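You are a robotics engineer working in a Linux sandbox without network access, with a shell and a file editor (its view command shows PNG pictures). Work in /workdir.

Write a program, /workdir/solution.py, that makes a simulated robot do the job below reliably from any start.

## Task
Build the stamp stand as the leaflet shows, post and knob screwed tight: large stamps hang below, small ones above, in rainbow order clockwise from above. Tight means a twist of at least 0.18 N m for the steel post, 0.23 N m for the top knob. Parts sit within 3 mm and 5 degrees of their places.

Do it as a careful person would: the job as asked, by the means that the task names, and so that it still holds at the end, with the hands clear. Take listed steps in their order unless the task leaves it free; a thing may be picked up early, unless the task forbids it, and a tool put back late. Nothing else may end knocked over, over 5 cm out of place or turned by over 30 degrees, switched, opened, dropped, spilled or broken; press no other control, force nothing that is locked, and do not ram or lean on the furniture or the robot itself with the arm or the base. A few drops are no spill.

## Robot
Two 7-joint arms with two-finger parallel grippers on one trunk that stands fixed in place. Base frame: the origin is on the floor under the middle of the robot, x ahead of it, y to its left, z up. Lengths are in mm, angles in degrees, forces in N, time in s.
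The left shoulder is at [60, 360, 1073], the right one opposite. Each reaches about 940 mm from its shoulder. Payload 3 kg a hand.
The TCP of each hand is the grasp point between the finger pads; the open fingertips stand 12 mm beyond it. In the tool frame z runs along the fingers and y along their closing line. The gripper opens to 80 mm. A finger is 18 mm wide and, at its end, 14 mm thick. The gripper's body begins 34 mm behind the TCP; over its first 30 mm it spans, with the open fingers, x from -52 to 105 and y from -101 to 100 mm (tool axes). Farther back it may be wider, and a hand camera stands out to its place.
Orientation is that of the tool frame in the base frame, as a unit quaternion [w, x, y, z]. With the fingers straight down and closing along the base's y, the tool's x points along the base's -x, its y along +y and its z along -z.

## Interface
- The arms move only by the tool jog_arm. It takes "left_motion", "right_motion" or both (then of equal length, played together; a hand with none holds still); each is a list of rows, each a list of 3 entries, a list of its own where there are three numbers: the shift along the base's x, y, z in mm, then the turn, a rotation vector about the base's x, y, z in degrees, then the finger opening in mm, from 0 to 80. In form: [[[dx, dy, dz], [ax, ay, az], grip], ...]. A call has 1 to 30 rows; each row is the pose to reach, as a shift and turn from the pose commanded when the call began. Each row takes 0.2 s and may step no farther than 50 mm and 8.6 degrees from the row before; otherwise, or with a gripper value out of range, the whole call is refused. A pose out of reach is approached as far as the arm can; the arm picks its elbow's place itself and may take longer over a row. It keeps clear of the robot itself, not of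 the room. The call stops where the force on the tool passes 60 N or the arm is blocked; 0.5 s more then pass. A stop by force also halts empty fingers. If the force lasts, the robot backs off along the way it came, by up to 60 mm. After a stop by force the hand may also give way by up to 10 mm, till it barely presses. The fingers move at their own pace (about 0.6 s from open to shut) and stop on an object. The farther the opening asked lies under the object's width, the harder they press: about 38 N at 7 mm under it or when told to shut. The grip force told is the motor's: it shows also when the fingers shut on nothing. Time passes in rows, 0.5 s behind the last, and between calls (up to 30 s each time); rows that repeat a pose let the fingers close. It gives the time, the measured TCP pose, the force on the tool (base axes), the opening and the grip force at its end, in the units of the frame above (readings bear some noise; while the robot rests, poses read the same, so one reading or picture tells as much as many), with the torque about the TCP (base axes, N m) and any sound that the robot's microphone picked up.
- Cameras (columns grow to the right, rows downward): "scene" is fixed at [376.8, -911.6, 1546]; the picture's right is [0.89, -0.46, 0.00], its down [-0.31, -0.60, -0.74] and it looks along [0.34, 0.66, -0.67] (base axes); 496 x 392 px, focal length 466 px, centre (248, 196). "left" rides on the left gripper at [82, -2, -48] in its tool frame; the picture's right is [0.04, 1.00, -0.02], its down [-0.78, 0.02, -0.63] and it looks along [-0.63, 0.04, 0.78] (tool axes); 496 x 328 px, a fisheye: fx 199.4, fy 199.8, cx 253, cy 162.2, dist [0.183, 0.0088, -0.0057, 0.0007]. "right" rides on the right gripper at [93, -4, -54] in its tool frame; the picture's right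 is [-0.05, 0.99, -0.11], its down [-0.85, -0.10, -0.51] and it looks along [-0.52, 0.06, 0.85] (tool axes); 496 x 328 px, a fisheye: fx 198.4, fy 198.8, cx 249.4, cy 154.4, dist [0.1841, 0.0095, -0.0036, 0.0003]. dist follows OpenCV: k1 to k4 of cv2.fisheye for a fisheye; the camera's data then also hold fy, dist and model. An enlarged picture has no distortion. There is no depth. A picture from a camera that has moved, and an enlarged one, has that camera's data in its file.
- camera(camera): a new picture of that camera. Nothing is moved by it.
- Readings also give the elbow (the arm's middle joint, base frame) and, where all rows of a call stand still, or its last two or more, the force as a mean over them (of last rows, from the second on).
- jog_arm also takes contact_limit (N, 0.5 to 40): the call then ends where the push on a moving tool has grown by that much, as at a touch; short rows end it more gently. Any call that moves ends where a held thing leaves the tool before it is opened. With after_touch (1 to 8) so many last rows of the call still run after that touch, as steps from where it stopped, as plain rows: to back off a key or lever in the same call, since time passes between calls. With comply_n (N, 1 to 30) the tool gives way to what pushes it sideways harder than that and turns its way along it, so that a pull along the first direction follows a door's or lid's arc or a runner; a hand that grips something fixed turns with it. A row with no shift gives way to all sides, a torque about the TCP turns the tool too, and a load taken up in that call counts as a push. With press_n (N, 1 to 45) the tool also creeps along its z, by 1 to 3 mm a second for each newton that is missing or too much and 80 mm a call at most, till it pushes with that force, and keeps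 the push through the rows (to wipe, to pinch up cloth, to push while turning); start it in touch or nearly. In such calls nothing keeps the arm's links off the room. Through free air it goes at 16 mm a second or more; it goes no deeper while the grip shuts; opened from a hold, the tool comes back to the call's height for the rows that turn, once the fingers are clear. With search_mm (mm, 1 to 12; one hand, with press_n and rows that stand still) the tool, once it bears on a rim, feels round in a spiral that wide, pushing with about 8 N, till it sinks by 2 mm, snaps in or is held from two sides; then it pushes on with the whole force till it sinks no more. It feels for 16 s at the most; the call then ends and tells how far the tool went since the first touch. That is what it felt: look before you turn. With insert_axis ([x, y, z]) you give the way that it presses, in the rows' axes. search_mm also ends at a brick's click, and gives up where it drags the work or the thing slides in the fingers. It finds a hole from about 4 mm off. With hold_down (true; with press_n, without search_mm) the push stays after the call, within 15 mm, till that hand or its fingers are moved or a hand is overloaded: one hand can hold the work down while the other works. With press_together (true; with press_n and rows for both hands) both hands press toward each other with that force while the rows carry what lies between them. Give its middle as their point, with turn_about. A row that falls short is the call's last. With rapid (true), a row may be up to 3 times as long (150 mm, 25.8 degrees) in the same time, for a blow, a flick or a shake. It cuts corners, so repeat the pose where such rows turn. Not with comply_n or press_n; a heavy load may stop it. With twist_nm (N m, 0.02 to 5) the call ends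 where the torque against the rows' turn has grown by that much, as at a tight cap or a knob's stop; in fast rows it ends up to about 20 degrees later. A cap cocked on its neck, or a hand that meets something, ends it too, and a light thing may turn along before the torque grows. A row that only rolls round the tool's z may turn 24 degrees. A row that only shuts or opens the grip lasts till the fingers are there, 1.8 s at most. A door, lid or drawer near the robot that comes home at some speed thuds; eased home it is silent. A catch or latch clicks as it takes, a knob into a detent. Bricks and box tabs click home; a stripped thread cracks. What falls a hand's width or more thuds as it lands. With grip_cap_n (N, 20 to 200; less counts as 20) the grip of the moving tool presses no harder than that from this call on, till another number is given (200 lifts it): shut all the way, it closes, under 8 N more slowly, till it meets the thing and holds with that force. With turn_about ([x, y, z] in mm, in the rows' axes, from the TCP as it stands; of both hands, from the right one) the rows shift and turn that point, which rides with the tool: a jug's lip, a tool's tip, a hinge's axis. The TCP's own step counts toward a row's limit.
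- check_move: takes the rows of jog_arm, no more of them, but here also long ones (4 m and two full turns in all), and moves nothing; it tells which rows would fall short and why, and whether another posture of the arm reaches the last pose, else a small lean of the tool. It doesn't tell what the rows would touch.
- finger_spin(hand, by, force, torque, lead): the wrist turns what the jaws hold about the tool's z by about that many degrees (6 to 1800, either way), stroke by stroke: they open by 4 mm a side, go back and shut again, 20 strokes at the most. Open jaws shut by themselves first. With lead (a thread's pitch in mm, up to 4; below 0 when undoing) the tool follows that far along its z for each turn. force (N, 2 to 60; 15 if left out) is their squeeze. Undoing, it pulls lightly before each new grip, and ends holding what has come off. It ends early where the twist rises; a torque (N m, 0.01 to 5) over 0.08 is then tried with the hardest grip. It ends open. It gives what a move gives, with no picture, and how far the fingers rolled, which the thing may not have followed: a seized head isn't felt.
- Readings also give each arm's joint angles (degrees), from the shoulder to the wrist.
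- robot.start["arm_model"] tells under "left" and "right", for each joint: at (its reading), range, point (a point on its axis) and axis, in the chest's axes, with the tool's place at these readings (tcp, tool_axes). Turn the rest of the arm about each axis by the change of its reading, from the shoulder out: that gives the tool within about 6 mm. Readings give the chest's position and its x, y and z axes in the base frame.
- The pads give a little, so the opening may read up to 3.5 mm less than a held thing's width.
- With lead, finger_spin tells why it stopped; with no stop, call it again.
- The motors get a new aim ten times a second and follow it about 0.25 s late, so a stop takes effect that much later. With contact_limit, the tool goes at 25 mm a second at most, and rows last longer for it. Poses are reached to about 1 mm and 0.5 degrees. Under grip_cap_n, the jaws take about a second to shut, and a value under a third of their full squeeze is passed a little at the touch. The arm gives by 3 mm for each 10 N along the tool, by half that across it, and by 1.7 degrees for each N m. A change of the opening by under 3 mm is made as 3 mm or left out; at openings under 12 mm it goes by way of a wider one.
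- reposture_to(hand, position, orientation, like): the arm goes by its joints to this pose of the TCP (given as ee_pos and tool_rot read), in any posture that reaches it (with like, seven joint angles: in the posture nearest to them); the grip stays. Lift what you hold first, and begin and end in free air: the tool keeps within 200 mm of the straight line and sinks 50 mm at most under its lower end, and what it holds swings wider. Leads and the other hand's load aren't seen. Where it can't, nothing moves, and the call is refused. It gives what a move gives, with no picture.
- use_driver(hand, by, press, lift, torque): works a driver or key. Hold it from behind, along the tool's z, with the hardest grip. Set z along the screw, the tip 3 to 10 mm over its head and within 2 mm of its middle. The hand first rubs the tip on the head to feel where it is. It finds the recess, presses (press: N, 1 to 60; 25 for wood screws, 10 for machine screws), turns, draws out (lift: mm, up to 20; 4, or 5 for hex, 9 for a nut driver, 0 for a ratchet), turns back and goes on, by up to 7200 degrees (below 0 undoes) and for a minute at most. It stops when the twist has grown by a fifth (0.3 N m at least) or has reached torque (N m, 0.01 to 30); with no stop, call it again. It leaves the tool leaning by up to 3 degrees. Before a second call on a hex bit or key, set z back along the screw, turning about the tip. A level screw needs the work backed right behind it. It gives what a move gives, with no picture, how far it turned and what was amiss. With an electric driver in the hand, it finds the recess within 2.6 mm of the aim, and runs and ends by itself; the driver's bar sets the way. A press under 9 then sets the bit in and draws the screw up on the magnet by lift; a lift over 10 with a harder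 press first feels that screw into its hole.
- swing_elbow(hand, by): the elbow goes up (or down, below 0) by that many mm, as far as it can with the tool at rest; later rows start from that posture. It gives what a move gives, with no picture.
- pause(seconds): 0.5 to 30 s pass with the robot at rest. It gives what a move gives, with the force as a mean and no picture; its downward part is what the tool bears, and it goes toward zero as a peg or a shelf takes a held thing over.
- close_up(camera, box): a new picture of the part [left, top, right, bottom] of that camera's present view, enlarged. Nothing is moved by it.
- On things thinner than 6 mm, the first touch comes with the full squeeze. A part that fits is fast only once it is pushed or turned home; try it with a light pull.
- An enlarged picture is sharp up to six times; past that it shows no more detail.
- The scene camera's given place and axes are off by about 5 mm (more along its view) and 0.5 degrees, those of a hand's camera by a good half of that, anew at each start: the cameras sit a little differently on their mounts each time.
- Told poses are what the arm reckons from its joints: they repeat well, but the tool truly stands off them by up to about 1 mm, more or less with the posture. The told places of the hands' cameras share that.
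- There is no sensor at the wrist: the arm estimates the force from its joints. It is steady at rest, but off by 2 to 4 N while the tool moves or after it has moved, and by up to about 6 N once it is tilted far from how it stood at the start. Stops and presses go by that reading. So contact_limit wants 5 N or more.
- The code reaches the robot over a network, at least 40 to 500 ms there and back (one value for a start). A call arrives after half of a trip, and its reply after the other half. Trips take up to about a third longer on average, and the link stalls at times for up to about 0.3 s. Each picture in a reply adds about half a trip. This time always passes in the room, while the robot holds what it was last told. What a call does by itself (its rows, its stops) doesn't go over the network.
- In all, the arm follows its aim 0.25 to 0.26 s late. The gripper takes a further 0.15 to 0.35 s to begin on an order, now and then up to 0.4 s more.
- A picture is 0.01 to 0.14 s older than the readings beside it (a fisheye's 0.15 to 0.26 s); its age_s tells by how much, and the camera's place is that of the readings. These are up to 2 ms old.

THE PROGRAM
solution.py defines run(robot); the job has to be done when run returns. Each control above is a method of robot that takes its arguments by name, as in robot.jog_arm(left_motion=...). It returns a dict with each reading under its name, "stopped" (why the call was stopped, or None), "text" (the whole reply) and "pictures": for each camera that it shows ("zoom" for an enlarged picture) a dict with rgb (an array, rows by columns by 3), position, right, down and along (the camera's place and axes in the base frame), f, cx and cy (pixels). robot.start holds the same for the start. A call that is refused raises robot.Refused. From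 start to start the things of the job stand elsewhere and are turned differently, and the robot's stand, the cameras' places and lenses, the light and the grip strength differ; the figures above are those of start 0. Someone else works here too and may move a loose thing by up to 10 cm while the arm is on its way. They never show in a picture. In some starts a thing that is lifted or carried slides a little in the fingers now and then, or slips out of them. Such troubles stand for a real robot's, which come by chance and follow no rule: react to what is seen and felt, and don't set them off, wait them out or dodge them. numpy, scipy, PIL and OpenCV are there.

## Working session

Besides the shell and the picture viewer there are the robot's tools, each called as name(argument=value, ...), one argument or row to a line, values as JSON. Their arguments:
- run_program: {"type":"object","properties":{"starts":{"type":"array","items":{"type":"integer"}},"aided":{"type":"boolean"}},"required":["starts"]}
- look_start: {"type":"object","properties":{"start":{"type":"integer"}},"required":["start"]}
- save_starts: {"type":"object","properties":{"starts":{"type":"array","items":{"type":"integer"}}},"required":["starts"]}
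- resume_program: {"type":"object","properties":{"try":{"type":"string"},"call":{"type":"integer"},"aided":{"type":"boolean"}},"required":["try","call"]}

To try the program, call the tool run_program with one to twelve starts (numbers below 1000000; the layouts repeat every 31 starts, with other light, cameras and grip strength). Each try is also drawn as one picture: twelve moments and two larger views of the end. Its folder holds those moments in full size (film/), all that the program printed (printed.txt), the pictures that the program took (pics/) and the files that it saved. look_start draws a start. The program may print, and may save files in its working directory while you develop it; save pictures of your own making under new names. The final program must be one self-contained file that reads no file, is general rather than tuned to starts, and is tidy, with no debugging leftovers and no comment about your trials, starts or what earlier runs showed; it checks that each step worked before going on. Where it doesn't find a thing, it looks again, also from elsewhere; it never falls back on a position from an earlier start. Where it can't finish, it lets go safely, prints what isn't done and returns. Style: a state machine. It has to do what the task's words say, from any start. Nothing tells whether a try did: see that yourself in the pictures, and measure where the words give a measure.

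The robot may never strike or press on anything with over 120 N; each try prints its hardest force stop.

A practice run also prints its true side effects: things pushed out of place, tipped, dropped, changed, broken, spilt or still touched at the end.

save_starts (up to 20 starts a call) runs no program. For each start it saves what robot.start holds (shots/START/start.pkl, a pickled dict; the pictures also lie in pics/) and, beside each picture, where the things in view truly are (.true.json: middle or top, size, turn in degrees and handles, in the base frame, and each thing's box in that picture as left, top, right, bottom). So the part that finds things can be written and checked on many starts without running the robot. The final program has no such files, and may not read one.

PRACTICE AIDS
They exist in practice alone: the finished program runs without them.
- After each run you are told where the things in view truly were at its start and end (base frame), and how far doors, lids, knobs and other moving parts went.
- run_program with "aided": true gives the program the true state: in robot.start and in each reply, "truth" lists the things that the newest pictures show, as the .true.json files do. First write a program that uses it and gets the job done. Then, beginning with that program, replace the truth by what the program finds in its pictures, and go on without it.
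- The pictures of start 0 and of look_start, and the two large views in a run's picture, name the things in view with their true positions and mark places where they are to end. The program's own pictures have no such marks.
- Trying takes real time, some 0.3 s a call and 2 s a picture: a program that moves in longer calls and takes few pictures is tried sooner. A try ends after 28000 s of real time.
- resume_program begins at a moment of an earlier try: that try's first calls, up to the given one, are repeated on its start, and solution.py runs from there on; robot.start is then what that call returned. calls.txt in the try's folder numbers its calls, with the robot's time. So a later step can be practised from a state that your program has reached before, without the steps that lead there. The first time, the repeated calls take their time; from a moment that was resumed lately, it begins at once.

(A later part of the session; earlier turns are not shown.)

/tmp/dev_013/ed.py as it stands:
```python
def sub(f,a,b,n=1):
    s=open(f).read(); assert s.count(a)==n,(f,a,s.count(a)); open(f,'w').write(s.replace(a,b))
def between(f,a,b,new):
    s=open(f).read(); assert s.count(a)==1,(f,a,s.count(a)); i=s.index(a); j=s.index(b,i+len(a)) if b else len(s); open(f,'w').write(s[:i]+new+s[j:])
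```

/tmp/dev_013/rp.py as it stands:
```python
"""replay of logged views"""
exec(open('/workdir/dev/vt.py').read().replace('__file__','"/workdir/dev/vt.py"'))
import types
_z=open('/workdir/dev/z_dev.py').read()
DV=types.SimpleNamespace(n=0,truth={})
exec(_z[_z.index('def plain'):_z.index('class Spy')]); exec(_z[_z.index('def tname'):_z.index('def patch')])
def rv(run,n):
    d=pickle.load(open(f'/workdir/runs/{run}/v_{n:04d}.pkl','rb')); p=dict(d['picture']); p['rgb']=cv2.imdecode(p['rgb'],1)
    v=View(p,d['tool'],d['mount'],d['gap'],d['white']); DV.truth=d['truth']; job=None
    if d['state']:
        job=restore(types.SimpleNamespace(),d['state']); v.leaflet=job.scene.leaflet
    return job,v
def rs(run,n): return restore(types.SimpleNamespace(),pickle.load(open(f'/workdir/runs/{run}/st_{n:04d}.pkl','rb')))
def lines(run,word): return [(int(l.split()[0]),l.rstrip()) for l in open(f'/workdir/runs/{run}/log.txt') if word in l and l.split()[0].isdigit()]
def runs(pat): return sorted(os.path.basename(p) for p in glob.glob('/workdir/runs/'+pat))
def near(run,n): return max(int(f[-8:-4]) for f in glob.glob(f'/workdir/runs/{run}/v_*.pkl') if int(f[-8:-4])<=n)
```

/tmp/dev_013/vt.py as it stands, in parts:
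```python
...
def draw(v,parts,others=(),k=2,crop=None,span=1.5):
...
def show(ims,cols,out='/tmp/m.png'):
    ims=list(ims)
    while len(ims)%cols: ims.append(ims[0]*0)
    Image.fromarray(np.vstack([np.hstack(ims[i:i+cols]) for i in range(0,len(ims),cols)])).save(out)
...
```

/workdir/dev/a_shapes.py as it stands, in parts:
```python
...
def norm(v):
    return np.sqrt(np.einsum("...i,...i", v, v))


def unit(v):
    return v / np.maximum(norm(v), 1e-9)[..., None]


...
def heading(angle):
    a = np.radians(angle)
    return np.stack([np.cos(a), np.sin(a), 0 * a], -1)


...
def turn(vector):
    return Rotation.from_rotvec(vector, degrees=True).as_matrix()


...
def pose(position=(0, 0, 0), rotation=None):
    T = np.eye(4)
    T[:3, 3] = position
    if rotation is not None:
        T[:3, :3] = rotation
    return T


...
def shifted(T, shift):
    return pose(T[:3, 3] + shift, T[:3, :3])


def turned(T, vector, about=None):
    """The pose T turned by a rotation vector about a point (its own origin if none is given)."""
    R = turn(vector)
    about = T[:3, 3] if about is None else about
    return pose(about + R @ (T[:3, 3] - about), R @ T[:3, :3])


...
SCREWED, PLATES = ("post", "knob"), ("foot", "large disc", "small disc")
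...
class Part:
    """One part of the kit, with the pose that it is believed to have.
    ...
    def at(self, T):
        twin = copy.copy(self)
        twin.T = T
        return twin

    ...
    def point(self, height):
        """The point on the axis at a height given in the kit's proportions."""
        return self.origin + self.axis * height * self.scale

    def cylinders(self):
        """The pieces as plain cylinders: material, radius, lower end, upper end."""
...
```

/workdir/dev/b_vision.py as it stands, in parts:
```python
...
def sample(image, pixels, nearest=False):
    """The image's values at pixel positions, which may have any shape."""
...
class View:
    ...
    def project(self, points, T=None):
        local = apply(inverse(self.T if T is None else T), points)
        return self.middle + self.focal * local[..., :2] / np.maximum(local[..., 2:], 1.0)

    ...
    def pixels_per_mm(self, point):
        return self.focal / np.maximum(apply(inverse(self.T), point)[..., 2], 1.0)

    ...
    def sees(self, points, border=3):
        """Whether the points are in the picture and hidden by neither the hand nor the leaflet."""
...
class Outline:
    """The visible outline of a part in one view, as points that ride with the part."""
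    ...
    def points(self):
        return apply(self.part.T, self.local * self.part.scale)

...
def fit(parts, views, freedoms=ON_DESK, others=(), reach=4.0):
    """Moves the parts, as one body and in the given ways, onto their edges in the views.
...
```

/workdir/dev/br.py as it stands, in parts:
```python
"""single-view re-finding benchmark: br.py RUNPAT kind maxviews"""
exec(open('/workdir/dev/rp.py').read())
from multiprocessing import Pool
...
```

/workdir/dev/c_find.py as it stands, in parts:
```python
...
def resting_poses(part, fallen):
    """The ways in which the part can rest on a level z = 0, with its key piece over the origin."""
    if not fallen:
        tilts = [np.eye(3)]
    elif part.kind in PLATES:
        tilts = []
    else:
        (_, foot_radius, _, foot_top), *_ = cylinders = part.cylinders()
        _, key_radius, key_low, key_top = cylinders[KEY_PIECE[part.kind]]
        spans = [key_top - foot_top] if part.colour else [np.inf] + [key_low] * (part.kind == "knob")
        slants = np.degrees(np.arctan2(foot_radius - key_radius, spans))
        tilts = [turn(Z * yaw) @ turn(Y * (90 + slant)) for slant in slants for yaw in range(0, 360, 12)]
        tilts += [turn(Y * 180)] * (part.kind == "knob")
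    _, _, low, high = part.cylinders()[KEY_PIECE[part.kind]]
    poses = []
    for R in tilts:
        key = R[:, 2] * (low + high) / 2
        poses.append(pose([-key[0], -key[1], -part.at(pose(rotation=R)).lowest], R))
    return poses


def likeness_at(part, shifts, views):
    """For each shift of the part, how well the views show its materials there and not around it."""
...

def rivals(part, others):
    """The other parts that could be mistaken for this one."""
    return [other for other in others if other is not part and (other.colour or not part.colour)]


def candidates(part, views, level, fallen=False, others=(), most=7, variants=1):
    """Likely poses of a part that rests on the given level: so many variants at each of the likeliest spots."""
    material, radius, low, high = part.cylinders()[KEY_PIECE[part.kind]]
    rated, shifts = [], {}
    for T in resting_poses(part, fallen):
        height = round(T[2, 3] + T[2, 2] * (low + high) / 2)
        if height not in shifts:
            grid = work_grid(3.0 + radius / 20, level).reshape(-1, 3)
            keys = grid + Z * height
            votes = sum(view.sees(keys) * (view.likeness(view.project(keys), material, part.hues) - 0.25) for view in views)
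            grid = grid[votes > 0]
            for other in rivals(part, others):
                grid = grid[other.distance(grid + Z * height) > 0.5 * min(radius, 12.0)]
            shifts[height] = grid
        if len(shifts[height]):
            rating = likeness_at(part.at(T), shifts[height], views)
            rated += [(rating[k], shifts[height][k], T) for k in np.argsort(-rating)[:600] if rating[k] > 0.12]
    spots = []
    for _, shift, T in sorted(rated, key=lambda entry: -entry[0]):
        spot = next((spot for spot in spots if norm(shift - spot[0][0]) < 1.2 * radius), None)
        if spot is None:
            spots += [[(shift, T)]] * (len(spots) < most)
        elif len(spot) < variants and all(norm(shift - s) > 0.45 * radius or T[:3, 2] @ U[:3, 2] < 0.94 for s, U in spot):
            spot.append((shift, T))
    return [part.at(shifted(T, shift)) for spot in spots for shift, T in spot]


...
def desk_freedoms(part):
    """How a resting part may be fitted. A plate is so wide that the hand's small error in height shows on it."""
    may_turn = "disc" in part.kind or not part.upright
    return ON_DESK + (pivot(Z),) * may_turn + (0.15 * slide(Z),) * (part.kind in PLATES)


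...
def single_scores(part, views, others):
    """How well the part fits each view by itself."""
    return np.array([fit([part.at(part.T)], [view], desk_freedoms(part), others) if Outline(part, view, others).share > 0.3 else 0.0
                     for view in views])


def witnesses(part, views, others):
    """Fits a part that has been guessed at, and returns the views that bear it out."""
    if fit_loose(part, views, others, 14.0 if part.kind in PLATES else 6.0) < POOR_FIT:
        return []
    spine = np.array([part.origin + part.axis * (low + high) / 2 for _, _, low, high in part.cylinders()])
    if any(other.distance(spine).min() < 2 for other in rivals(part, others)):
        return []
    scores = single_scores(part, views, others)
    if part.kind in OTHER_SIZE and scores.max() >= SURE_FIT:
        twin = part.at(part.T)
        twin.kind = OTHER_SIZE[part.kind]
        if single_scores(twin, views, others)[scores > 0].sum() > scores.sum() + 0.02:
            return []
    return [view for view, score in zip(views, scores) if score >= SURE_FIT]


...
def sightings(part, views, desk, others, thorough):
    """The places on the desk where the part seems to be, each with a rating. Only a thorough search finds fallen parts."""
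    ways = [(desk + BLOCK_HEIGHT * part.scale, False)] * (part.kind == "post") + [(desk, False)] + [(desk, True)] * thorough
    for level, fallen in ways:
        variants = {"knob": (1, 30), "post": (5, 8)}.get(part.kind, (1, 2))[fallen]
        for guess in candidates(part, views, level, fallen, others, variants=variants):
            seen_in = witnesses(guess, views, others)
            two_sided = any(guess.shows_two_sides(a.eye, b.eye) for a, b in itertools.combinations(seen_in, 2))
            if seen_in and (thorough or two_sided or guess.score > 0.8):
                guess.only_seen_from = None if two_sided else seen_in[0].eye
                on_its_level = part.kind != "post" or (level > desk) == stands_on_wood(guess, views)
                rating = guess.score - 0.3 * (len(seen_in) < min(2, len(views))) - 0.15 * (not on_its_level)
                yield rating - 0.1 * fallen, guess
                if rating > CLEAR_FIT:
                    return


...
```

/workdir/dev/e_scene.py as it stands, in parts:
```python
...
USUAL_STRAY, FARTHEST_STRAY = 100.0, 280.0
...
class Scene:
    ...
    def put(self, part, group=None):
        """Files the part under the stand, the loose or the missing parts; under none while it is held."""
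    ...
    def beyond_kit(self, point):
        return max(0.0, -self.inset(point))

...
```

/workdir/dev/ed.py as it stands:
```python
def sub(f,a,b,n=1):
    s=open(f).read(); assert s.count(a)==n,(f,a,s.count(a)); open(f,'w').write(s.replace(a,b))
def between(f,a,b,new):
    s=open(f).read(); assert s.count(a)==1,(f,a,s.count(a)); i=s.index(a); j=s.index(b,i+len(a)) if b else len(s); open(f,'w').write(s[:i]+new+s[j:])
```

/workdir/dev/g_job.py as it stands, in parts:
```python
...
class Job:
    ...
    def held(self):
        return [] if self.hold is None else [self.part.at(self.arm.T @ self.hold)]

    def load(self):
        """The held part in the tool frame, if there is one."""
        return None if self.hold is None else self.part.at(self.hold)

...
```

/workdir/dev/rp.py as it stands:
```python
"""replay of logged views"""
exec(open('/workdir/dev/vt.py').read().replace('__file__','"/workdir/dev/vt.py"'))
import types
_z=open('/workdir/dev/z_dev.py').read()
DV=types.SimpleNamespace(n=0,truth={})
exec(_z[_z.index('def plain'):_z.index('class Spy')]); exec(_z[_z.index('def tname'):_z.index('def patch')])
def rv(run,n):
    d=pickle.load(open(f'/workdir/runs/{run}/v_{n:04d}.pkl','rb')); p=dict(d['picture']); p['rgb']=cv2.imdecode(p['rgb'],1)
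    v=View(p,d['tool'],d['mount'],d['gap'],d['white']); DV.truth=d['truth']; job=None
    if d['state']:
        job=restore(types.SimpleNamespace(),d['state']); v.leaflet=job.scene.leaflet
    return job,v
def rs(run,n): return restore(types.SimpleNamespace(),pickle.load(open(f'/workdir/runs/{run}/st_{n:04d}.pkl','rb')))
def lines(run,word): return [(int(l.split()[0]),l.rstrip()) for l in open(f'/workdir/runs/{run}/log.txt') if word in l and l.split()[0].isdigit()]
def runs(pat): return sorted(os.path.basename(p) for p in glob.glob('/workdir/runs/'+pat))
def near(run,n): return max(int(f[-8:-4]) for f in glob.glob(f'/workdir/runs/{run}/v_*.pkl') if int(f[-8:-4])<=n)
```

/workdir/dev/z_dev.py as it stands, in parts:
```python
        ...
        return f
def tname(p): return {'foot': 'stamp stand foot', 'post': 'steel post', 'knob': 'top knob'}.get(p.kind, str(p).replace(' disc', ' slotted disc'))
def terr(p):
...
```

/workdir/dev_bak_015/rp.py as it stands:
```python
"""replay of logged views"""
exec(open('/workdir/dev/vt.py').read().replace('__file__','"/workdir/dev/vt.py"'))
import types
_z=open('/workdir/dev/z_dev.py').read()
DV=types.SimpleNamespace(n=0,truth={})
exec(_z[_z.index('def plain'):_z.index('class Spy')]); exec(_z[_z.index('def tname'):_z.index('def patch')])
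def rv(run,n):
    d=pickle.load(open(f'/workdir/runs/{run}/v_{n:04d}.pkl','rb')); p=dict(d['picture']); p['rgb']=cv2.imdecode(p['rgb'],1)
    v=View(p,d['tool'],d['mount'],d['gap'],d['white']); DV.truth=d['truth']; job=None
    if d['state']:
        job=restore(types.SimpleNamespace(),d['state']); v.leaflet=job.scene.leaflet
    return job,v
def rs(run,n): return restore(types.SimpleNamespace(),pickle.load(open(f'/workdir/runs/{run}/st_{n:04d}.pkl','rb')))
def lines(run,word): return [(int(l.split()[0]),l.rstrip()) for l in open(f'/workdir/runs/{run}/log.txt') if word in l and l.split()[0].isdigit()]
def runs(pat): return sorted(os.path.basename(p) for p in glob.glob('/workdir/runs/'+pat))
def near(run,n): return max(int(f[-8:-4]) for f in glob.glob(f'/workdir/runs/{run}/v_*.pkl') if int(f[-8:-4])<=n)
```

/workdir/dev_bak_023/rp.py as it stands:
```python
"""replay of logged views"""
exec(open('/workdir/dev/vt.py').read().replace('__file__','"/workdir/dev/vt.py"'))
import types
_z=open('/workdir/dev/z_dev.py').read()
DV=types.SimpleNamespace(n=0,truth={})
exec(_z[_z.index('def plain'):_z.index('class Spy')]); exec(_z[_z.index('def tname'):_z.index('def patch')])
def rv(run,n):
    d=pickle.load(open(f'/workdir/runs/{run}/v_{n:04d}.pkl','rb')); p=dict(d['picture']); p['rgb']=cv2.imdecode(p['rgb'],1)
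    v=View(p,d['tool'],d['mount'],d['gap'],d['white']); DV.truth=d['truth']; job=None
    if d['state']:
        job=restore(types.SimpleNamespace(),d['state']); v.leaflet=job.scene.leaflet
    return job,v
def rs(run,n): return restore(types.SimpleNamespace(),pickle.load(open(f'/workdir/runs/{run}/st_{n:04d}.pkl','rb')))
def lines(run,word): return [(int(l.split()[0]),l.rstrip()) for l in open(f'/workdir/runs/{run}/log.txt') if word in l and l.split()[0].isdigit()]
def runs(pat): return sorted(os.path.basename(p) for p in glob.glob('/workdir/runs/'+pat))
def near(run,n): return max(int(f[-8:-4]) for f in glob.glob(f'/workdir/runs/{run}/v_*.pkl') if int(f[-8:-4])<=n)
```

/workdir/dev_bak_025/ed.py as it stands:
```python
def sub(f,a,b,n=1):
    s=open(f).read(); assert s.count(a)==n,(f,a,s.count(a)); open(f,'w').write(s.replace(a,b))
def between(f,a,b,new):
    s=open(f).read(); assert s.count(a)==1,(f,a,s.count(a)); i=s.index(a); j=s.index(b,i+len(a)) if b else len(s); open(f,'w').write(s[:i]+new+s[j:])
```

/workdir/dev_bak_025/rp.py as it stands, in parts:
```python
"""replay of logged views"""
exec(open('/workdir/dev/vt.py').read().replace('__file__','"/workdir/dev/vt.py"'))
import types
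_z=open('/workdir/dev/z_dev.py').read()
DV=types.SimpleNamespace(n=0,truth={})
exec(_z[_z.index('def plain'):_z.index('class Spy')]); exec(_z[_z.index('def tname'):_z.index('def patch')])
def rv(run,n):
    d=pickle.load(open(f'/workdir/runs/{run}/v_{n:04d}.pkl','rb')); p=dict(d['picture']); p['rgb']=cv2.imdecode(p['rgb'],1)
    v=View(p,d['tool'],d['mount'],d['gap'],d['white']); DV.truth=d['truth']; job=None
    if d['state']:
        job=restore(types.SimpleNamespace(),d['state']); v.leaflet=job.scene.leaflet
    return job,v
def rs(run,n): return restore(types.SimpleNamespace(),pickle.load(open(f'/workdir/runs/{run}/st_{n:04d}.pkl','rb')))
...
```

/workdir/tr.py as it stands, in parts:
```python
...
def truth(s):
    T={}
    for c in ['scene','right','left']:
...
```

```bash
cd /workdir/dev && for s in 100 102 104 108 93 98; do echo == $s; grep -E 'DEVDROP|FOUND|LOST|confirmed' ../runs/029_start$s/log.txt | grep -E 'post' | cut -c1-170 | head -8; done
```

```text
== 100
 134   236 DEVDROP post
 138   244   LOST post 0.79 False [717.1 173.5 849. ] [-0.7  0.2  0.6] err [106.7 -50.3 112.6] tilt 89 yaw -119.0
 146   256   FOUND post 0.74 True [728.3 178.4 771. ] [ 0.1 -1.   0. ] err [ 163.1 -108.5    1. ] tilt 89 yaw -119.0
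 158   276   LOST post 0.64 True [728.3 178.4 771. ] [ 0.1 -1.   0. ] err [ 163.1 -108.5    1. ] tilt 89 yaw -119.0
 158   276   FOUND post 0.30 True [ 628.1 -428.1  771. ] [ 0.8 -0.6  0. ] err [  98.8 -693.4    1. ] tilt 89 yaw -119.0
 165   300   LOST post 0.12 True [ 628.1 -428.1  771. ] [ 0.8 -0.6  0. ] err [  98.8 -693.4    1. ] tilt 89 yaw -119.0
 165   300   LOST post 0.20 True [ 628.1 -428.1  771. ] [ 0.8 -0.6  0. ] err [  98.8 -693.4    1. ] tilt 89 yaw -119.0
 165   300   FOUND post 0.36 False [611.9 198.  771. ] [-0.8  0.6  0. ] err [-2.8 -6.8  1. ] tilt 89 yaw -119.0
== 102
 111   166 DEVDROP post
 115   173   LOST post 0.85 False [709.8  91.5 832. ] [-0.7  0.3  0.6] err [-39.5  48.9 111.5] tilt 89 yaw -10.0
 135   211   FOUND post 0.44 True [824.9 152.5 742.1] [0. 0. 1.] err [112.9  94.5  40.4] tilt 89 yaw -10.0
 139   221   LOST post 0.16 True [824.9 152.5 742.1] [0. 0. 1.] err [112.9  94.5  40.4] tilt 89 yaw -10.0
 139   221   confirmed post False err [112.9  94.5  40.4] tilt 89 yaw -10.0
 150   242   FOUND post 0.52 True [ 993.5 -387.9  753.8] [ 0.1 -1.   0. ] err [ 285.8 -498.1   -0.2] tilt 89 yaw -10.0
 154   250   LOST post 0.23 True [ 993.5 -387.9  753.8] [ 0.1 -1.   0. ] err [ 285.8 -498.1   -0.2] tilt 89 yaw -10.0
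 154   250   FOUND post 0.28 True [1034.4 -626.6  753.8] [ 0.1 -1.   0. ] err [ 327.  -736.8   -0.2] tilt 89 yaw -10.0
== 104
 151   246 DEVDROP post
 156   253   LOST post 0.76 False [714.9 198.8 837.8] [ 0.6 -0.1  0.8] err [-129.5   22.3  110. ] tilt 88 yaw 84.0
 164   264   FOUND post 0.22 True [818.9 176.4 772.2] [ 1.  -0.2  0. ] err [-2.3 -4.5 -0.8] tilt 88 yaw 84.0
 176   285   LOST post 0.67 True [818.8 174.  772.2] [ 1.  -0.2  0. ] err [-1.9 -4.9 -0.8] tilt 88 yaw 84.0
 176   285   FOUND post 0.33 True [ 783.9 -145.4  772.2] [ 0.1 -1.   0. ] err [ -83.3 -369.    -0.8] tilt 88 yaw 84.0
 182   302   LOST post 0.22 True [ 783.9 -145.4  772.2] [ 0.1 -1.   0. ] err [ -83.3 -369.    -0.8] tilt 88 yaw 84.0
 182   302   LOST post 0.12 True [ 783.9 -145.4  772.2] [ 0.1 -1.   0. ] err [ -83.3 -369.    -0.8] tilt 88 yaw 84.0
 182   302   confirmed post False err [ -83.3 -369.    -0.8] tilt 88 yaw 84.0
== 108
 112   164 DEVDROP post
 116   170   LOST post 0.76 False [807.4 162.5 843.9] [-0.7  0.2  0.6] err [207.6 178.9 116.8] tilt 90 yaw 64.0
 124   179   FOUND post 0.45 True [839.6  74.6 763.2] [-0.3  0.9  0. ] err [262.9 132.3   1.2] tilt 90 yaw 64.0
 132   188   LOST post 0.37 True [839.8  74.2 763.2] [-0.3  0.9  0. ] err [263.1 131.9   1.2] tilt 90 yaw 64.0
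 132   188   FOUND post 0.24 True [ 775.7 -206.7  763.2] [-0.  1.  0.] err [ 215.2 -146.1    1.2] tilt 90 yaw 64.0
 136   197   LOST post 0.11 True [ 775.7 -206.7  763.2] [-0.  1.  0.] err [ 215.2 -146.1    1.2] tilt 90 yaw 64.0
 136   197   FOUND post 0.58 True [754.4 -98.5 751. ] [0. 0. 1.] err [195.4 -92.5  43.6] tilt 90 yaw 64.0
 136   197   LOST post 0.58 True [754.4 -98.5 751. ] [0. 0. 1.] err [195.4 -92.5  43.6] tilt 90 yaw 64.0
== 93
 110   150 DEVDROP post
 114   156   LOST post 0.90 False [736.9 124.3 842.8] [-0.7  0.2  0.6] err [ 106.1 -127.7  111.5] tilt 90 yaw -42.0
 126   171   FOUND post 0.45 True [632.2 296.  765. ] [-0.7 -0.7  0. ] err [ 3.3 -7.   0. ] tilt 90 yaw -42.0
 130   177   LOST post 0.36 True [632.2 296.  765. ] [-0.7 -0.7  0. ] err [ 3.3 -7.   0. ] tilt 90 yaw -42.0
 130   177   FOUND post 0.59 True [776.5  33.6 765. ] [-0.3  0.9  0. ] err [ 167.  -181.8    0. ] tilt 90 yaw -42.0
 138   190   LOST post 0.41 True [776.5  33.6 765. ] [-0.3  0.9  0. ] err [ 167.  -181.8    0. ] tilt 90 yaw -42.0
 138   190   FOUND post 0.35 True [ 661.2 -541.   765. ] [0.1 1.  0. ] err [  71.3 -753.8    0. ] tilt 90 yaw -42.0
 144   204   LOST post 0.08 True [ 661.2 -541.   765. ] [0.1 1.  0. ] err [  71.3 -753.8    0. ] tilt 90 yaw -42.0
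== 98
 154   210 DEVDROP post
 158   216   LOST post 0.83 False [804.7 151.6 855. ] [-0.7  0.2  0.6] err [142.3  -7.1 119.9] tilt 89 yaw -70.0
 170   232   FOUND post 0.21 True [566.4 151.5 772.3] [1.  0.3 0. ] err [ 1.1 -1.   0.3] tilt 89 yaw -70.0
 182   249   LOST post 0.95 True [565.  152.2 772.3] [1.  0.3 0. ] err [-0.4  0.1  0.3] tilt 89 yaw -70.0
 182   249   FOUND post 0.42 False [563.9 161.1 772.3] [1.  0.2 0. ] err [-0.3  4.3  0.3] tilt 89 yaw -70.0
 182   249   confirmed post True err [-0.3  4.3  0.3] tilt 89 yaw -70.0
 186   256   LOST post 0.37 False [563.9 161.1 772.3] [1.  0.2 0. ] err [-0.3  4.3  0.3] tilt 89 yaw -70.0
 186   256   FOUND post 0.91 True [566.2 151.7 772.3] [1.  0.3 0. ] err [ 0.9 -0.7  0.3] tilt 89 yaw -70.0
```

```bash
cd /workdir/dev && cat > bp.py <<'E'
"""all sightings of a dropped post in single views -> /tmp/bp.pkl"""
exec(open('/workdir/dev/rp.py').read())
from multiprocessing import Pool
import time
def one(run):
    out=[]; n0=lines(run,'DEVDROP post')[0][0]+4; k=0
    for f in sorted(glob.glob(f'/workdir/runs/{run}/v_*')):
        n=int(f[-8:-4])
        if n<n0 or k>=14: continue
        job,v=rv(run,n); sc=job.scene
        ps=[p for p in sc.loose+sc.missing if p.kind=='post']
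        if not ps or 'steel post' not in DV.truth: continue
        k+=1; p=ps[0]; sc.put(p,sc.missing); c=np.array(DV.truth['steel post']['centre']); t0=time.time()
        S=[(r,g.T,g.score) for r,g in sightings(p,[v],sc.desk,sc.known+job.held(),True) if sc.beyond_kit(g.centre)<FARTHEST_STRAY]
        out.append(dict(run=run,n=n,S=S,c=c,scale=p.scale,vis=bool(v.sees(c[None],25)[0]) and abs(c[2]-sc.desk-12)<5,ppm=float(v.pixels_per_mm(c)),t=time.time()-t0))
    return out
with Pool(2) as P: R=sum(P.map(one,runs('029*'),1),[])
pickle.dump(R,open('/tmp/bp.pkl','wb'))
tr=[];gh=[];res=collections.Counter()
for r in R:
    E=[(s,norm(Part('post',T,r['scale']).centre-r['c'])) for _,T,s in r['S']]
    t=[s for s,e in E if e<8]; g=[s for s,e in E if e>=8]
    if t: tr.append(max(t))
    if g: gh.append(max(g))
    res[r['vis'],'true' if t and max(t)>=max(g+[0]) else 'ghost' if g else 'none']+=1
print(res,'time',np.mean([r['t'] for r in R])); print('true',np.sort(tr)); print('ghost',np.sort(gh))
E
time python3 bp.py
```

```text
Counter({(False, 'none'): 40, (False, 'ghost'): 38, (np.True_, 'ghost'): 30, (np.True_, 'none'): 20, (np.True_, 'true'): 12}) time 2.0839836393083844
true [0.5  0.56 0.57 0.6  0.61 0.61 0.62 0.66 0.7  0.71 0.8  0.81 0.9  0.9  0.92]
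ghost [0.4  0.42 0.44 0.44 0.46 0.49 0.52 0.55 0.58 0.59 0.6  0.6  0.6  0.61 0.62 0.62 0.62 0.62 0.62 0.63 0.65 0.65 0.65 0.65 0.65 0.66 0.66 0.67 0.67 0.67 0.67 0.67 0.67
 0.67 0.67 0.67 0.67 0.68 0.68 0.68 0.68 0.69 0.69 0.69 0.69 0.7  0.7  0.71 0.71 0.71 0.72 0.72 0.72 0.72 0.72 0.73 0.73 0.73 0.74 0.74 0.74 0.75 0.75 0.76 0.76 0.78
 0.8  0.82 0.82 0.83 0.84]
real	2m31.598s
user	4m53.693s
sys	0m0.476s
```

```bash
cd /workdir/dev && cat > /tmp/a.py <<'E'
exec(open('/workdir/dev/rp.py').read())
R=pickle.load(open('/tmp/bp.pkl','rb')); ims=[]
V=[r for r in R if r['vis']]
print(len(V))
for r in V[::2][:30]:
    job,v=rv(r['run'],r['n']); c=v.project(r['c']); w=int(170*r['ppm'])
    im=np.clip(v.rgb*1.4,0,255).astype('uint8'); im=cv2.resize(cv2.getRectSubPix(im,(w,w),tuple(map(float,c))),(200,200),interpolation=cv2.INTER_CUBIC)[::-1,::-1].copy()
    E=[(s,norm(Part('post',T,r['scale']).centre-r['c'])) for _,T,s in r['S']]
    cv2.putText(im,'%s %d %.2f p%.1f'%(r['run'][9:],r['n'],max([s for s,e in E if e<8]+[0]),r['ppm']),(2,12),0,0.42,(255,0,0),1); ims.append(im)
show(ims,6)
E
python3 /tmp/a.py
```

```text
62
```

View /tmp/m.png

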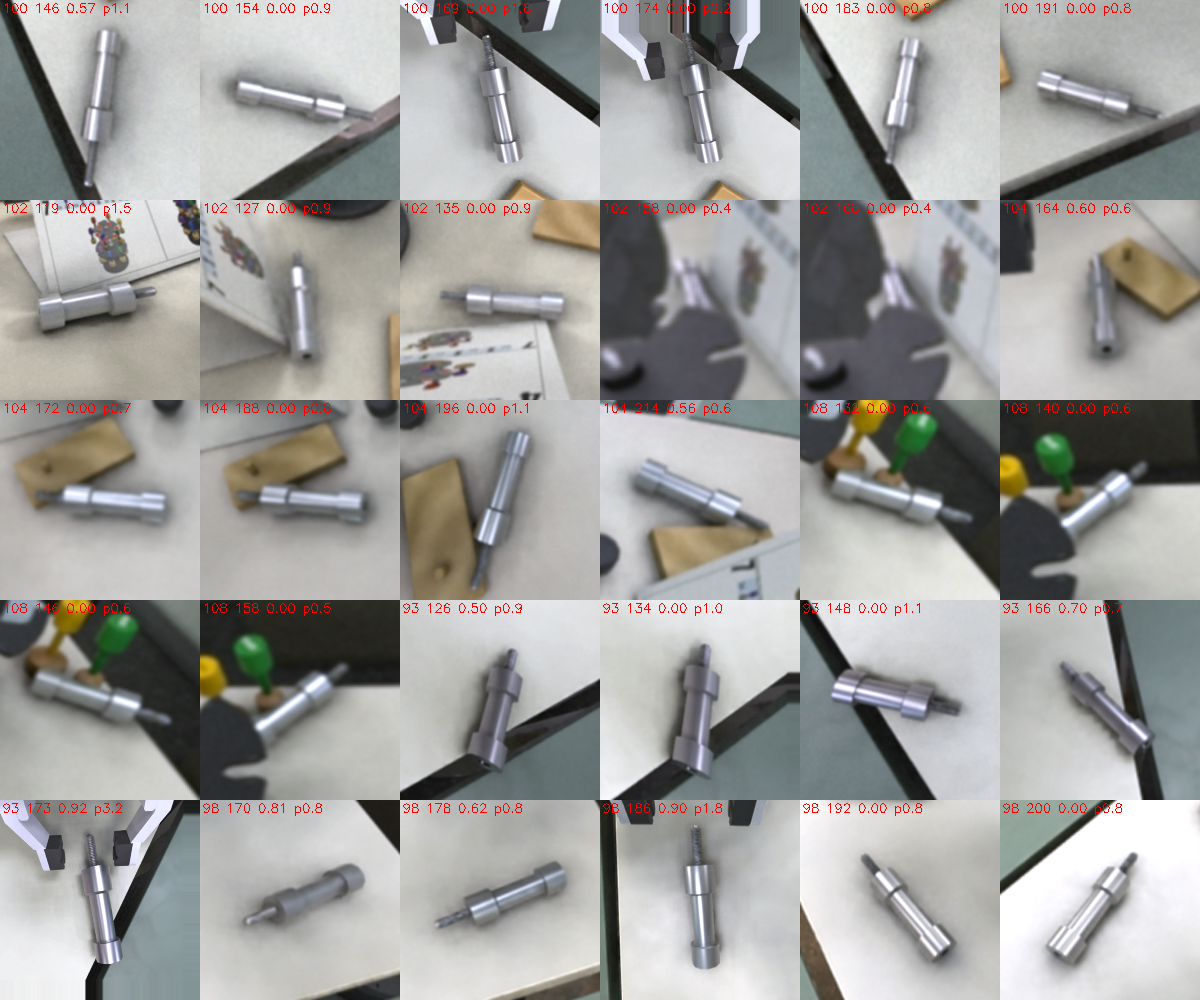

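```bash
cd /workdir/dev && cat > /tmp/a.py <<'E'
exec(open('/workdir/dev/rp.py').read())
R=pickle.load(open('/tmp/bp.pkl','rb')); ims=[]; G=[]
for r in R:
    g=[(s,T) for _,T,s in r['S'] if norm(Part('post',T,r['scale']).centre-r['c'])>=8]
    if g: G.append((*max(g,key=lambda x:x[0]),r))
G.sort(key=lambda x:-x[0])
for s,T,r in G[:24]:
    job,v=rv(r['run'],r['n']); p=Part('post',T,r['scale']); k=1.2/v.pixels_per_mm(p.centre)
    im=draw(v,[p],k=float(k),crop=200).copy()
    cv2.putText(im,'%s %d %.2f p%.1f'%(r['run'][9:],r['n'],s,1.2/k),(2,12),0,0.42,(255,0,0),1); ims.append(im)
show(ims,6)
E
python3 /tmp/a.py
```

```text
(no output)
```

View /tmp/m.png

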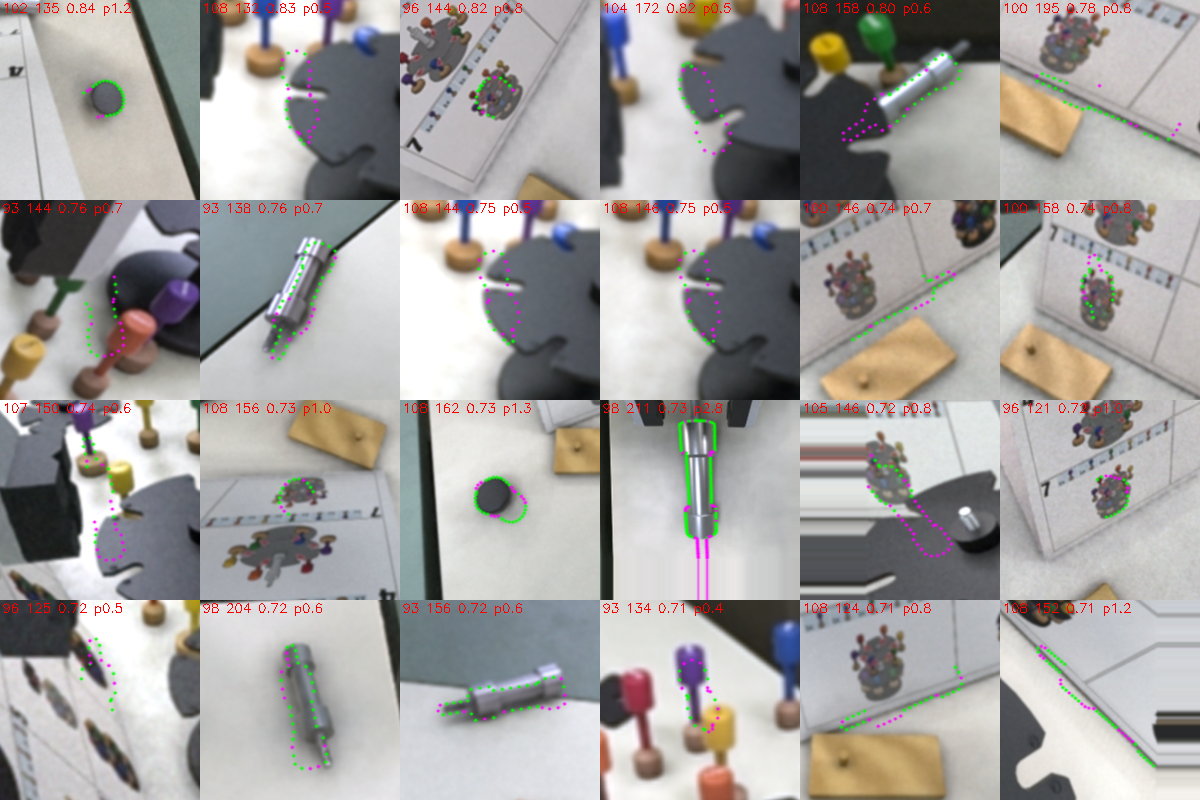

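```bash
cd /workdir/dev && cp -r /workdir/dev /workdir/dev_bak_029 && cat > /tmp/e.py <<'E'
from ed import *
sub('c_find.py','''def rivals(part, others):''','''def dark_rim_at(part, shifts, views):
    """For each shift of a lying steel part, how clearly the views show its dark flanks against the desk."""
    flanks = np.array([(height, radius, side) for _, radius, low, high in part.cylinders()
                       for height in np.arange(low + 3, high, 6.0) for side in (-1, 1)])
    height, radius, side = flanks.T[..., None, None]
    total, count = np.zeros(len(shifts)), np.full(len(shifts), 0.3)
    for view in views:
        shown, grey = view.sees(part.centre + shifts, 8), view.rgb.mean(2)
        spine = part.origin + shifts[shown] + part.axis * height
        outward = side * unit(np.cross(part.centre + shifts[shown] - view.eye, part.axis))
        inside, outside = (sample(grey, view.project(spine + outward * (radius + more))) for more in (-1.8, 2.2))
        total[shown] += np.clip((outside - inside) / 30, -0.3, 1).mean(0)
        count += shown
    return total / count


def rivals(part, others):''')
sub('c_find.py','''            rating = likeness_at(part.at(T), shifts[height], views)
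''','''            rating = (dark_rim_at if fallen and material == "steel" else likeness_at)(part.at(T), shifts[height], views)
''')
sub('c_find.py','''for slant in slants for yaw in range(0, 360, 12)]''','''for slant in slants for yaw in range(0, 360, 6 if part.kind == "post" else 12)]''')
sub('c_find.py','''"post": (5, 8)}''','''"post": (5, 2)}''')
sub('c_find.py','''    return np.array([fit([part.at(part.T)], [view], desk_freedoms(part), others) if Outline(part, view, others).share > 0.3 else 0.0
''','''    least = 0.7 if part.kind == "post" else 0.3
    return np.array([fit([part.at(part.T)], [view], desk_freedoms(part), others) if Outline(part, view, others).share > least else 0.0
''')
E
PYTHONPATH=. python3 /tmp/e.py && time python3 bp.py
```

```text
Counter({(False, 'none'): 62, (np.True_, 'none'): 35, (np.True_, 'ghost'): 20, (False, 'ghost'): 16, (np.True_, 'true'): 7}) time 1.912896420274462
true [0.61 0.64 0.67 0.7  0.78 0.83 0.9 ]
ghost [0.46 0.5  0.54 0.54 0.56 0.56 0.59 0.59 0.59 0.61 0.61 0.61 0.61 0.61 0.61 0.61 0.62 0.62 0.62 0.62 0.62 0.62 0.63 0.63 0.64 0.64 0.66 0.67 0.68 0.68 0.69 0.69 0.7
 0.72 0.72 0.72 0.73 0.74 0.76 0.76 0.76 0.84]
real	2m16.854s
user	4m26.526s
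sys	0m3.045s
```

```bash
cd /workdir/dev && cat > /tmp/a.py <<'E'
exec(open('/workdir/dev/rp.py').read())
ims=[]
for s,n in ((100,154),(100,183),(104,196),(98,192),(102,135),(93,134)):
    job,v=rv(f'029_start{s}',n); sc=job.scene; p=[p for p in sc.loose+sc.missing if p.kind=='post'][0]; sc.put(p,sc.missing)
    C=candidates(p,[v],sc.desk,True,sc.known,variants=1); c=np.array(DV.truth['steel post']['centre'])
    print(s,n,[(round(float(norm(g.centre-c))),round(float(dark_rim_at(g,np.zeros((1,3)),[v])[0]),2)) for g in C])
    best=max(((float(dark_rim_at(p.at(pose(c-heading(a)*p.height/2,turn(Z*a)@turn(Y*90))),np.zeros((1,3)),[v])[0]),a) for a in range(0,360,2)))
    g=p.at(pose(c-heading(best[1])*p.height/2,turn(Z*best[1])@turn(Y*90)))
    print('   true',best,fit([g],[v],desk_freedoms(g),sc.known), sample(v.stuff['steel'],v.project(g.point(71))))
    im=draw(v,C,k=1); im=cv2.resize(im,(450,380)); st=cv2.resize((v.stuff['steel'][::-1,::-1]*255).astype('uint8'),(450,380))
    ims+=[im,np.dstack([st]*3)]
show(ims,4)
E
python3 /tmp/a.py
```

```text
100 154 [(263, 0.51), (43, 0.51), (652, 0.5), (287, 0.49), (578, 0.48), (640, 0.48), (666, 0.48)]
   true (0.25441126181529117, 342) 0.36065573770491804 0.87652045
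100 183 [(625, 0.54), (153, 0.52), (612, 0.51), (139, 0.51), (149, 0.51), (77, 0.5), (106, 0.5)]
   true (0.19806371285365176, 152) 0.7692307692307693 0.044327274
104 196 [(144, 0.44), (278, 0.39), (161, 0.39), (294, 0.38), (177, 0.38), (193, 0.38), (123, 0.38)]
   true (0.15711064522082988, 152) 0.25 0.45756805
98 192 [(601, 0.51), (489, 0.49), (572, 0.48), (624, 0.48), (100, 0.47), (531, 0.46), (88, 0.45)]
   true (0.32106977242689866, 18) 0.8421052631578947 0.66033363
102 135 [(499, 0.5), (500, 0.5), (489, 0.47), (472, 0.47), (489, 0.46), (173, 0.45), (510, 0.45)]
   true (0.18749399827076837, 70) 0.45652173913043476 0.5412021
93 134 [(7, 0.62), (782, 0.57), (803, 0.57), (10, 0.57), (702, 0.52), (768, 0.49), (30, 0.48)]
   true (0.4382870288995596, 42) 0.3492063492063492 0.93568575
```

View /tmp/m.png

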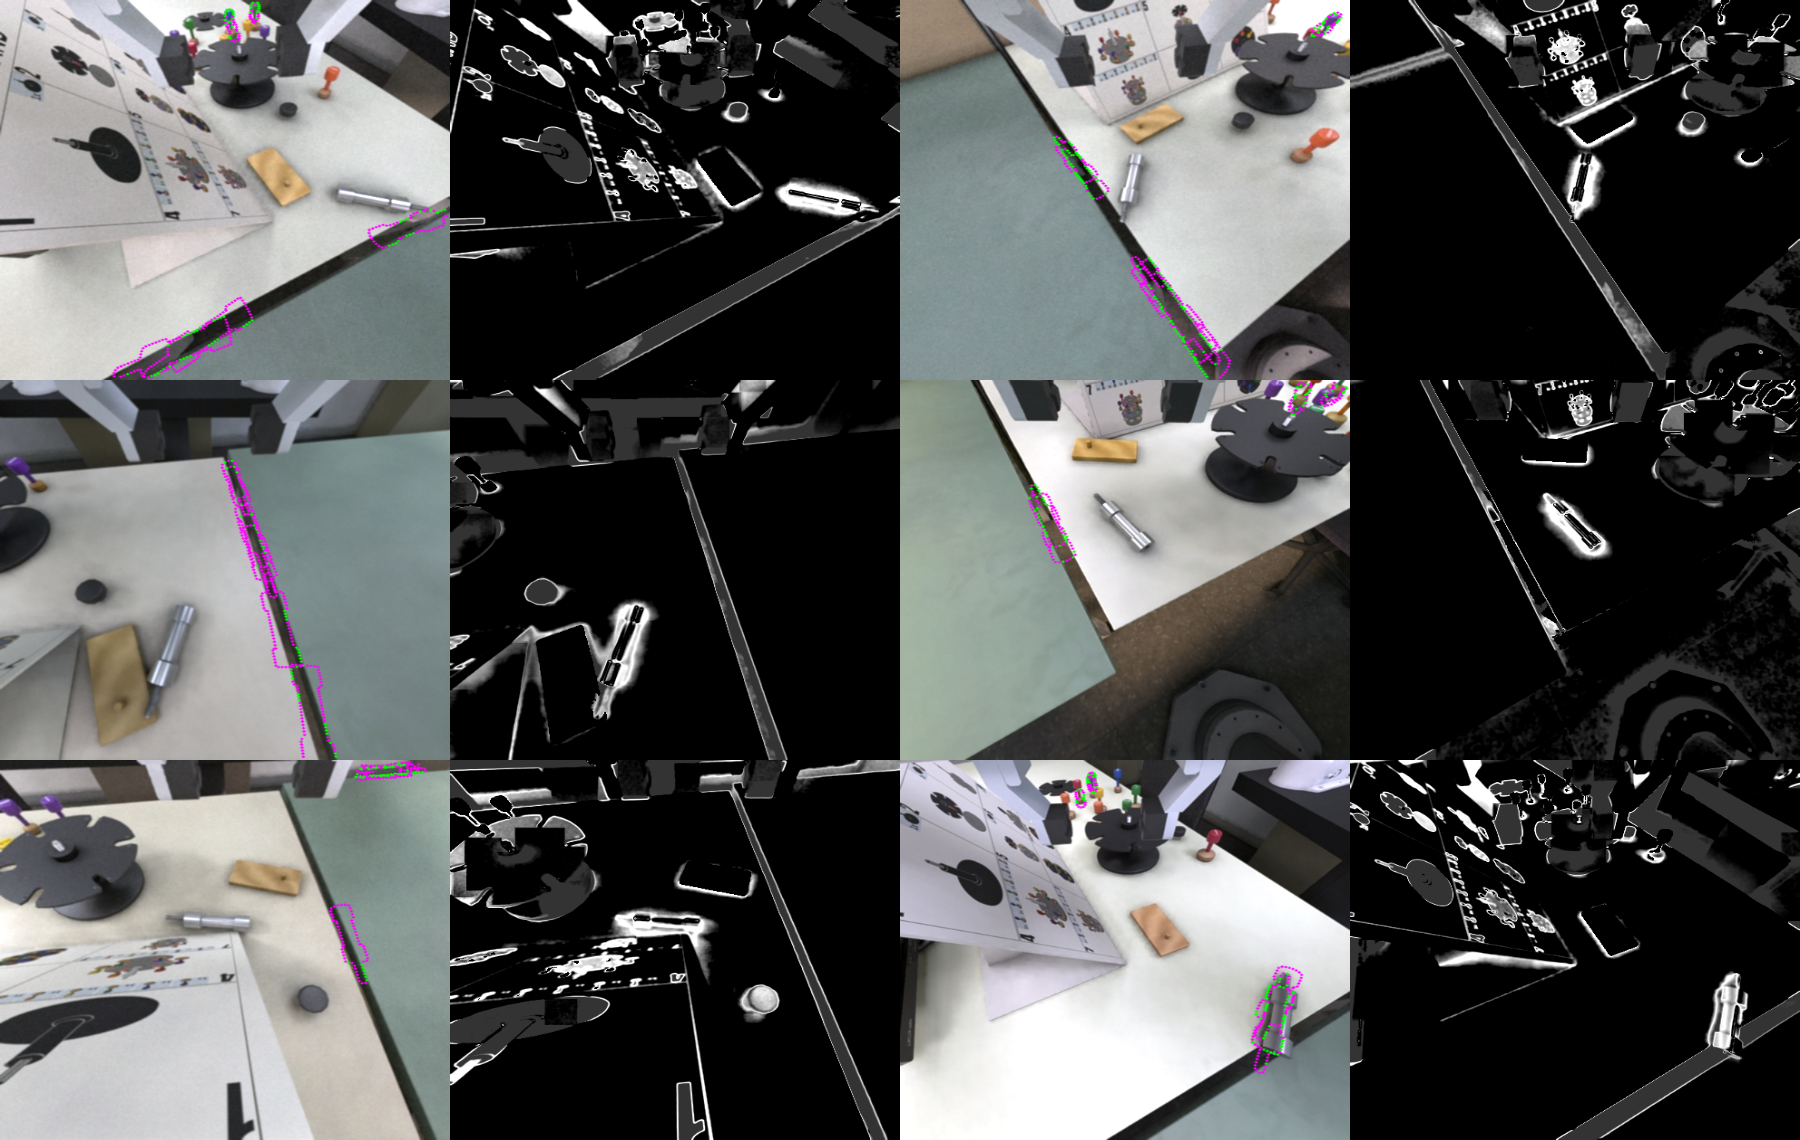

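```bash
cd /workdir/dev && cat > /tmp/e.py <<'E'
from ed import *
between('c_find.py','def dark_rim_at(','def rivals(','''def halo_at(post, shifts, views):
    """For each shift of the lying post, how well the views show the band of shade along its flanks."""
    height, radius, side = np.transpose([(height, radius, side) for _, radius, low, high in post.cylinders()
                                         for height in np.arange(low + 3, high, 11.0) for side in (-1, 1)])[..., None, None]
    total, count = np.zeros(len(shifts)), np.full(len(shifts), 0.3)
    for view in views:
        shown = view.sees(post.centre + shifts, 8)
        spine = post.origin + shifts[shown] + post.axis * height
        outward = side * unit(np.cross(post.centre + shifts[shown] - view.eye, post.axis))
        flank, beyond = spine + outward * radius, spine + outward * (radius + 16)
        total[shown] += (view.sees(flank) * sample(view.stuff["steel"], view.project(flank))
                         - sample(view.stuff["steel"], view.project(beyond)) / 2).mean(0)
        count += shown
    return total / count


def on_its_edges(post, views):
    """The nearby pose of the lying post, with either end ahead, that has the most edges under its outline."""
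    shifts = np.concatenate([np.outer(np.arange(-20, 21, 1.5), post.axis) + np.cross(post.axis, Z) * aside for aside in range(-5, 6)])
    options = []
    for angle in (end + off for end in (0, 180) for off in np.arange(-7.5, 8, 2.5)):
        trial, edges = post.at(turned(post.T, Z * angle, post.centre)), np.zeros(len(shifts))
        for outline in (Outline(trial, view) for view in views):
            strength = outline.strength(outline.view.project(outline.points() + shifts[:, None]))
            edges += np.minimum(strength, 16).sum(-1) * outline.share / max(1, len(outline.local))
        options.append((edges.max(), shifted(trial.T, shifts[edges.argmax()])))
    return post.at(max(options, key=lambda option: option[0])[1])


''')
sub('c_find.py','dark_rim_at if','halo_at if')
sub('c_find.py','''"post": (5, 2)}''','''"post": (5, 1)}''')
sub('c_find.py','''            seen_in = witnesses(guess, views, others)
            two''','''            if fallen and part.kind == "post":
                guess = on_its_edges(guess, views)
            seen_in = witnesses(guess, views, others)
            two''')
sub('c_find.py','''14.0 if part.kind in PLATES else 6.0)''','''14.0 if part.kind in PLATES else 2.0 if part.kind == "post" and not part.upright else 6.0)''')
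E
PYTHONPATH=. python3 /tmp/e.py && time python3 bp.py
```

```text
Counter({(False, 'none'): 67, (np.True_, 'true'): 48, (False, 'ghost'): 11, (np.True_, 'none'): 7, (np.True_, 'ghost'): 7}) time 1.9863673107964652
true [0.58 0.61 0.62 0.62 0.63 0.63 0.64 0.65 0.65 0.67 0.67 0.68 0.68 0.69 0.7  0.7  0.71 0.71 0.72 0.72 0.72 0.73 0.73 0.73 0.75 0.75 0.76 0.77 0.78 0.78 0.78 0.79 0.8
 0.81 0.83 0.83 0.83 0.87 0.87 0.88 0.88 0.9  0.9  0.9  0.9  0.91 0.92 0.93 0.93 0.95]
ghost [0.48 0.55 0.56 0.57 0.59 0.59 0.6  0.6  0.6  0.61 0.61 0.61 0.62 0.62 0.62 0.63 0.65 0.65 0.65 0.65 0.65 0.69 0.69 0.69 0.7  0.7  0.71 0.71 0.72 0.72 0.72 0.73 0.75
 0.78 0.84]
real	2m23.121s
user	4m38.220s
sys	0m2.361s
```

```bash
cd /workdir/dev && cat > /tmp/a.py <<'E'
exec(open('/workdir/dev/rp.py').read())
R=pickle.load(open('/tmp/bp.pkl','rb')); ims=[]; G=[]
for r in R:
    if not r['S']: continue
    _,T,s=max(r['S'],key=lambda x:x[0])
    if norm(Part('post',T,r['scale']).centre-r['c'])>=8: G.append((s,T,r))
G.sort(key=lambda x:-x[0]); print(len(G))
for s,T,r in G[:24]:
    job,v=rv(r['run'],r['n']); p=Part('post',T,r['scale']); k=1.2/v.pixels_per_mm(p.centre)
    im=draw(v,[p],k=float(k),crop=200).copy()
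    cv2.putText(im,'%s %d %.2f p%.1f %s'%(r['run'][9:],r['n'],s,1.2/k,'up' if p.upright else ''),(2,12),0,0.42,(255,0,0),1); ims.append(im)
show(ims,6)
E
python3 /tmp/a.py
```

```text
21
```

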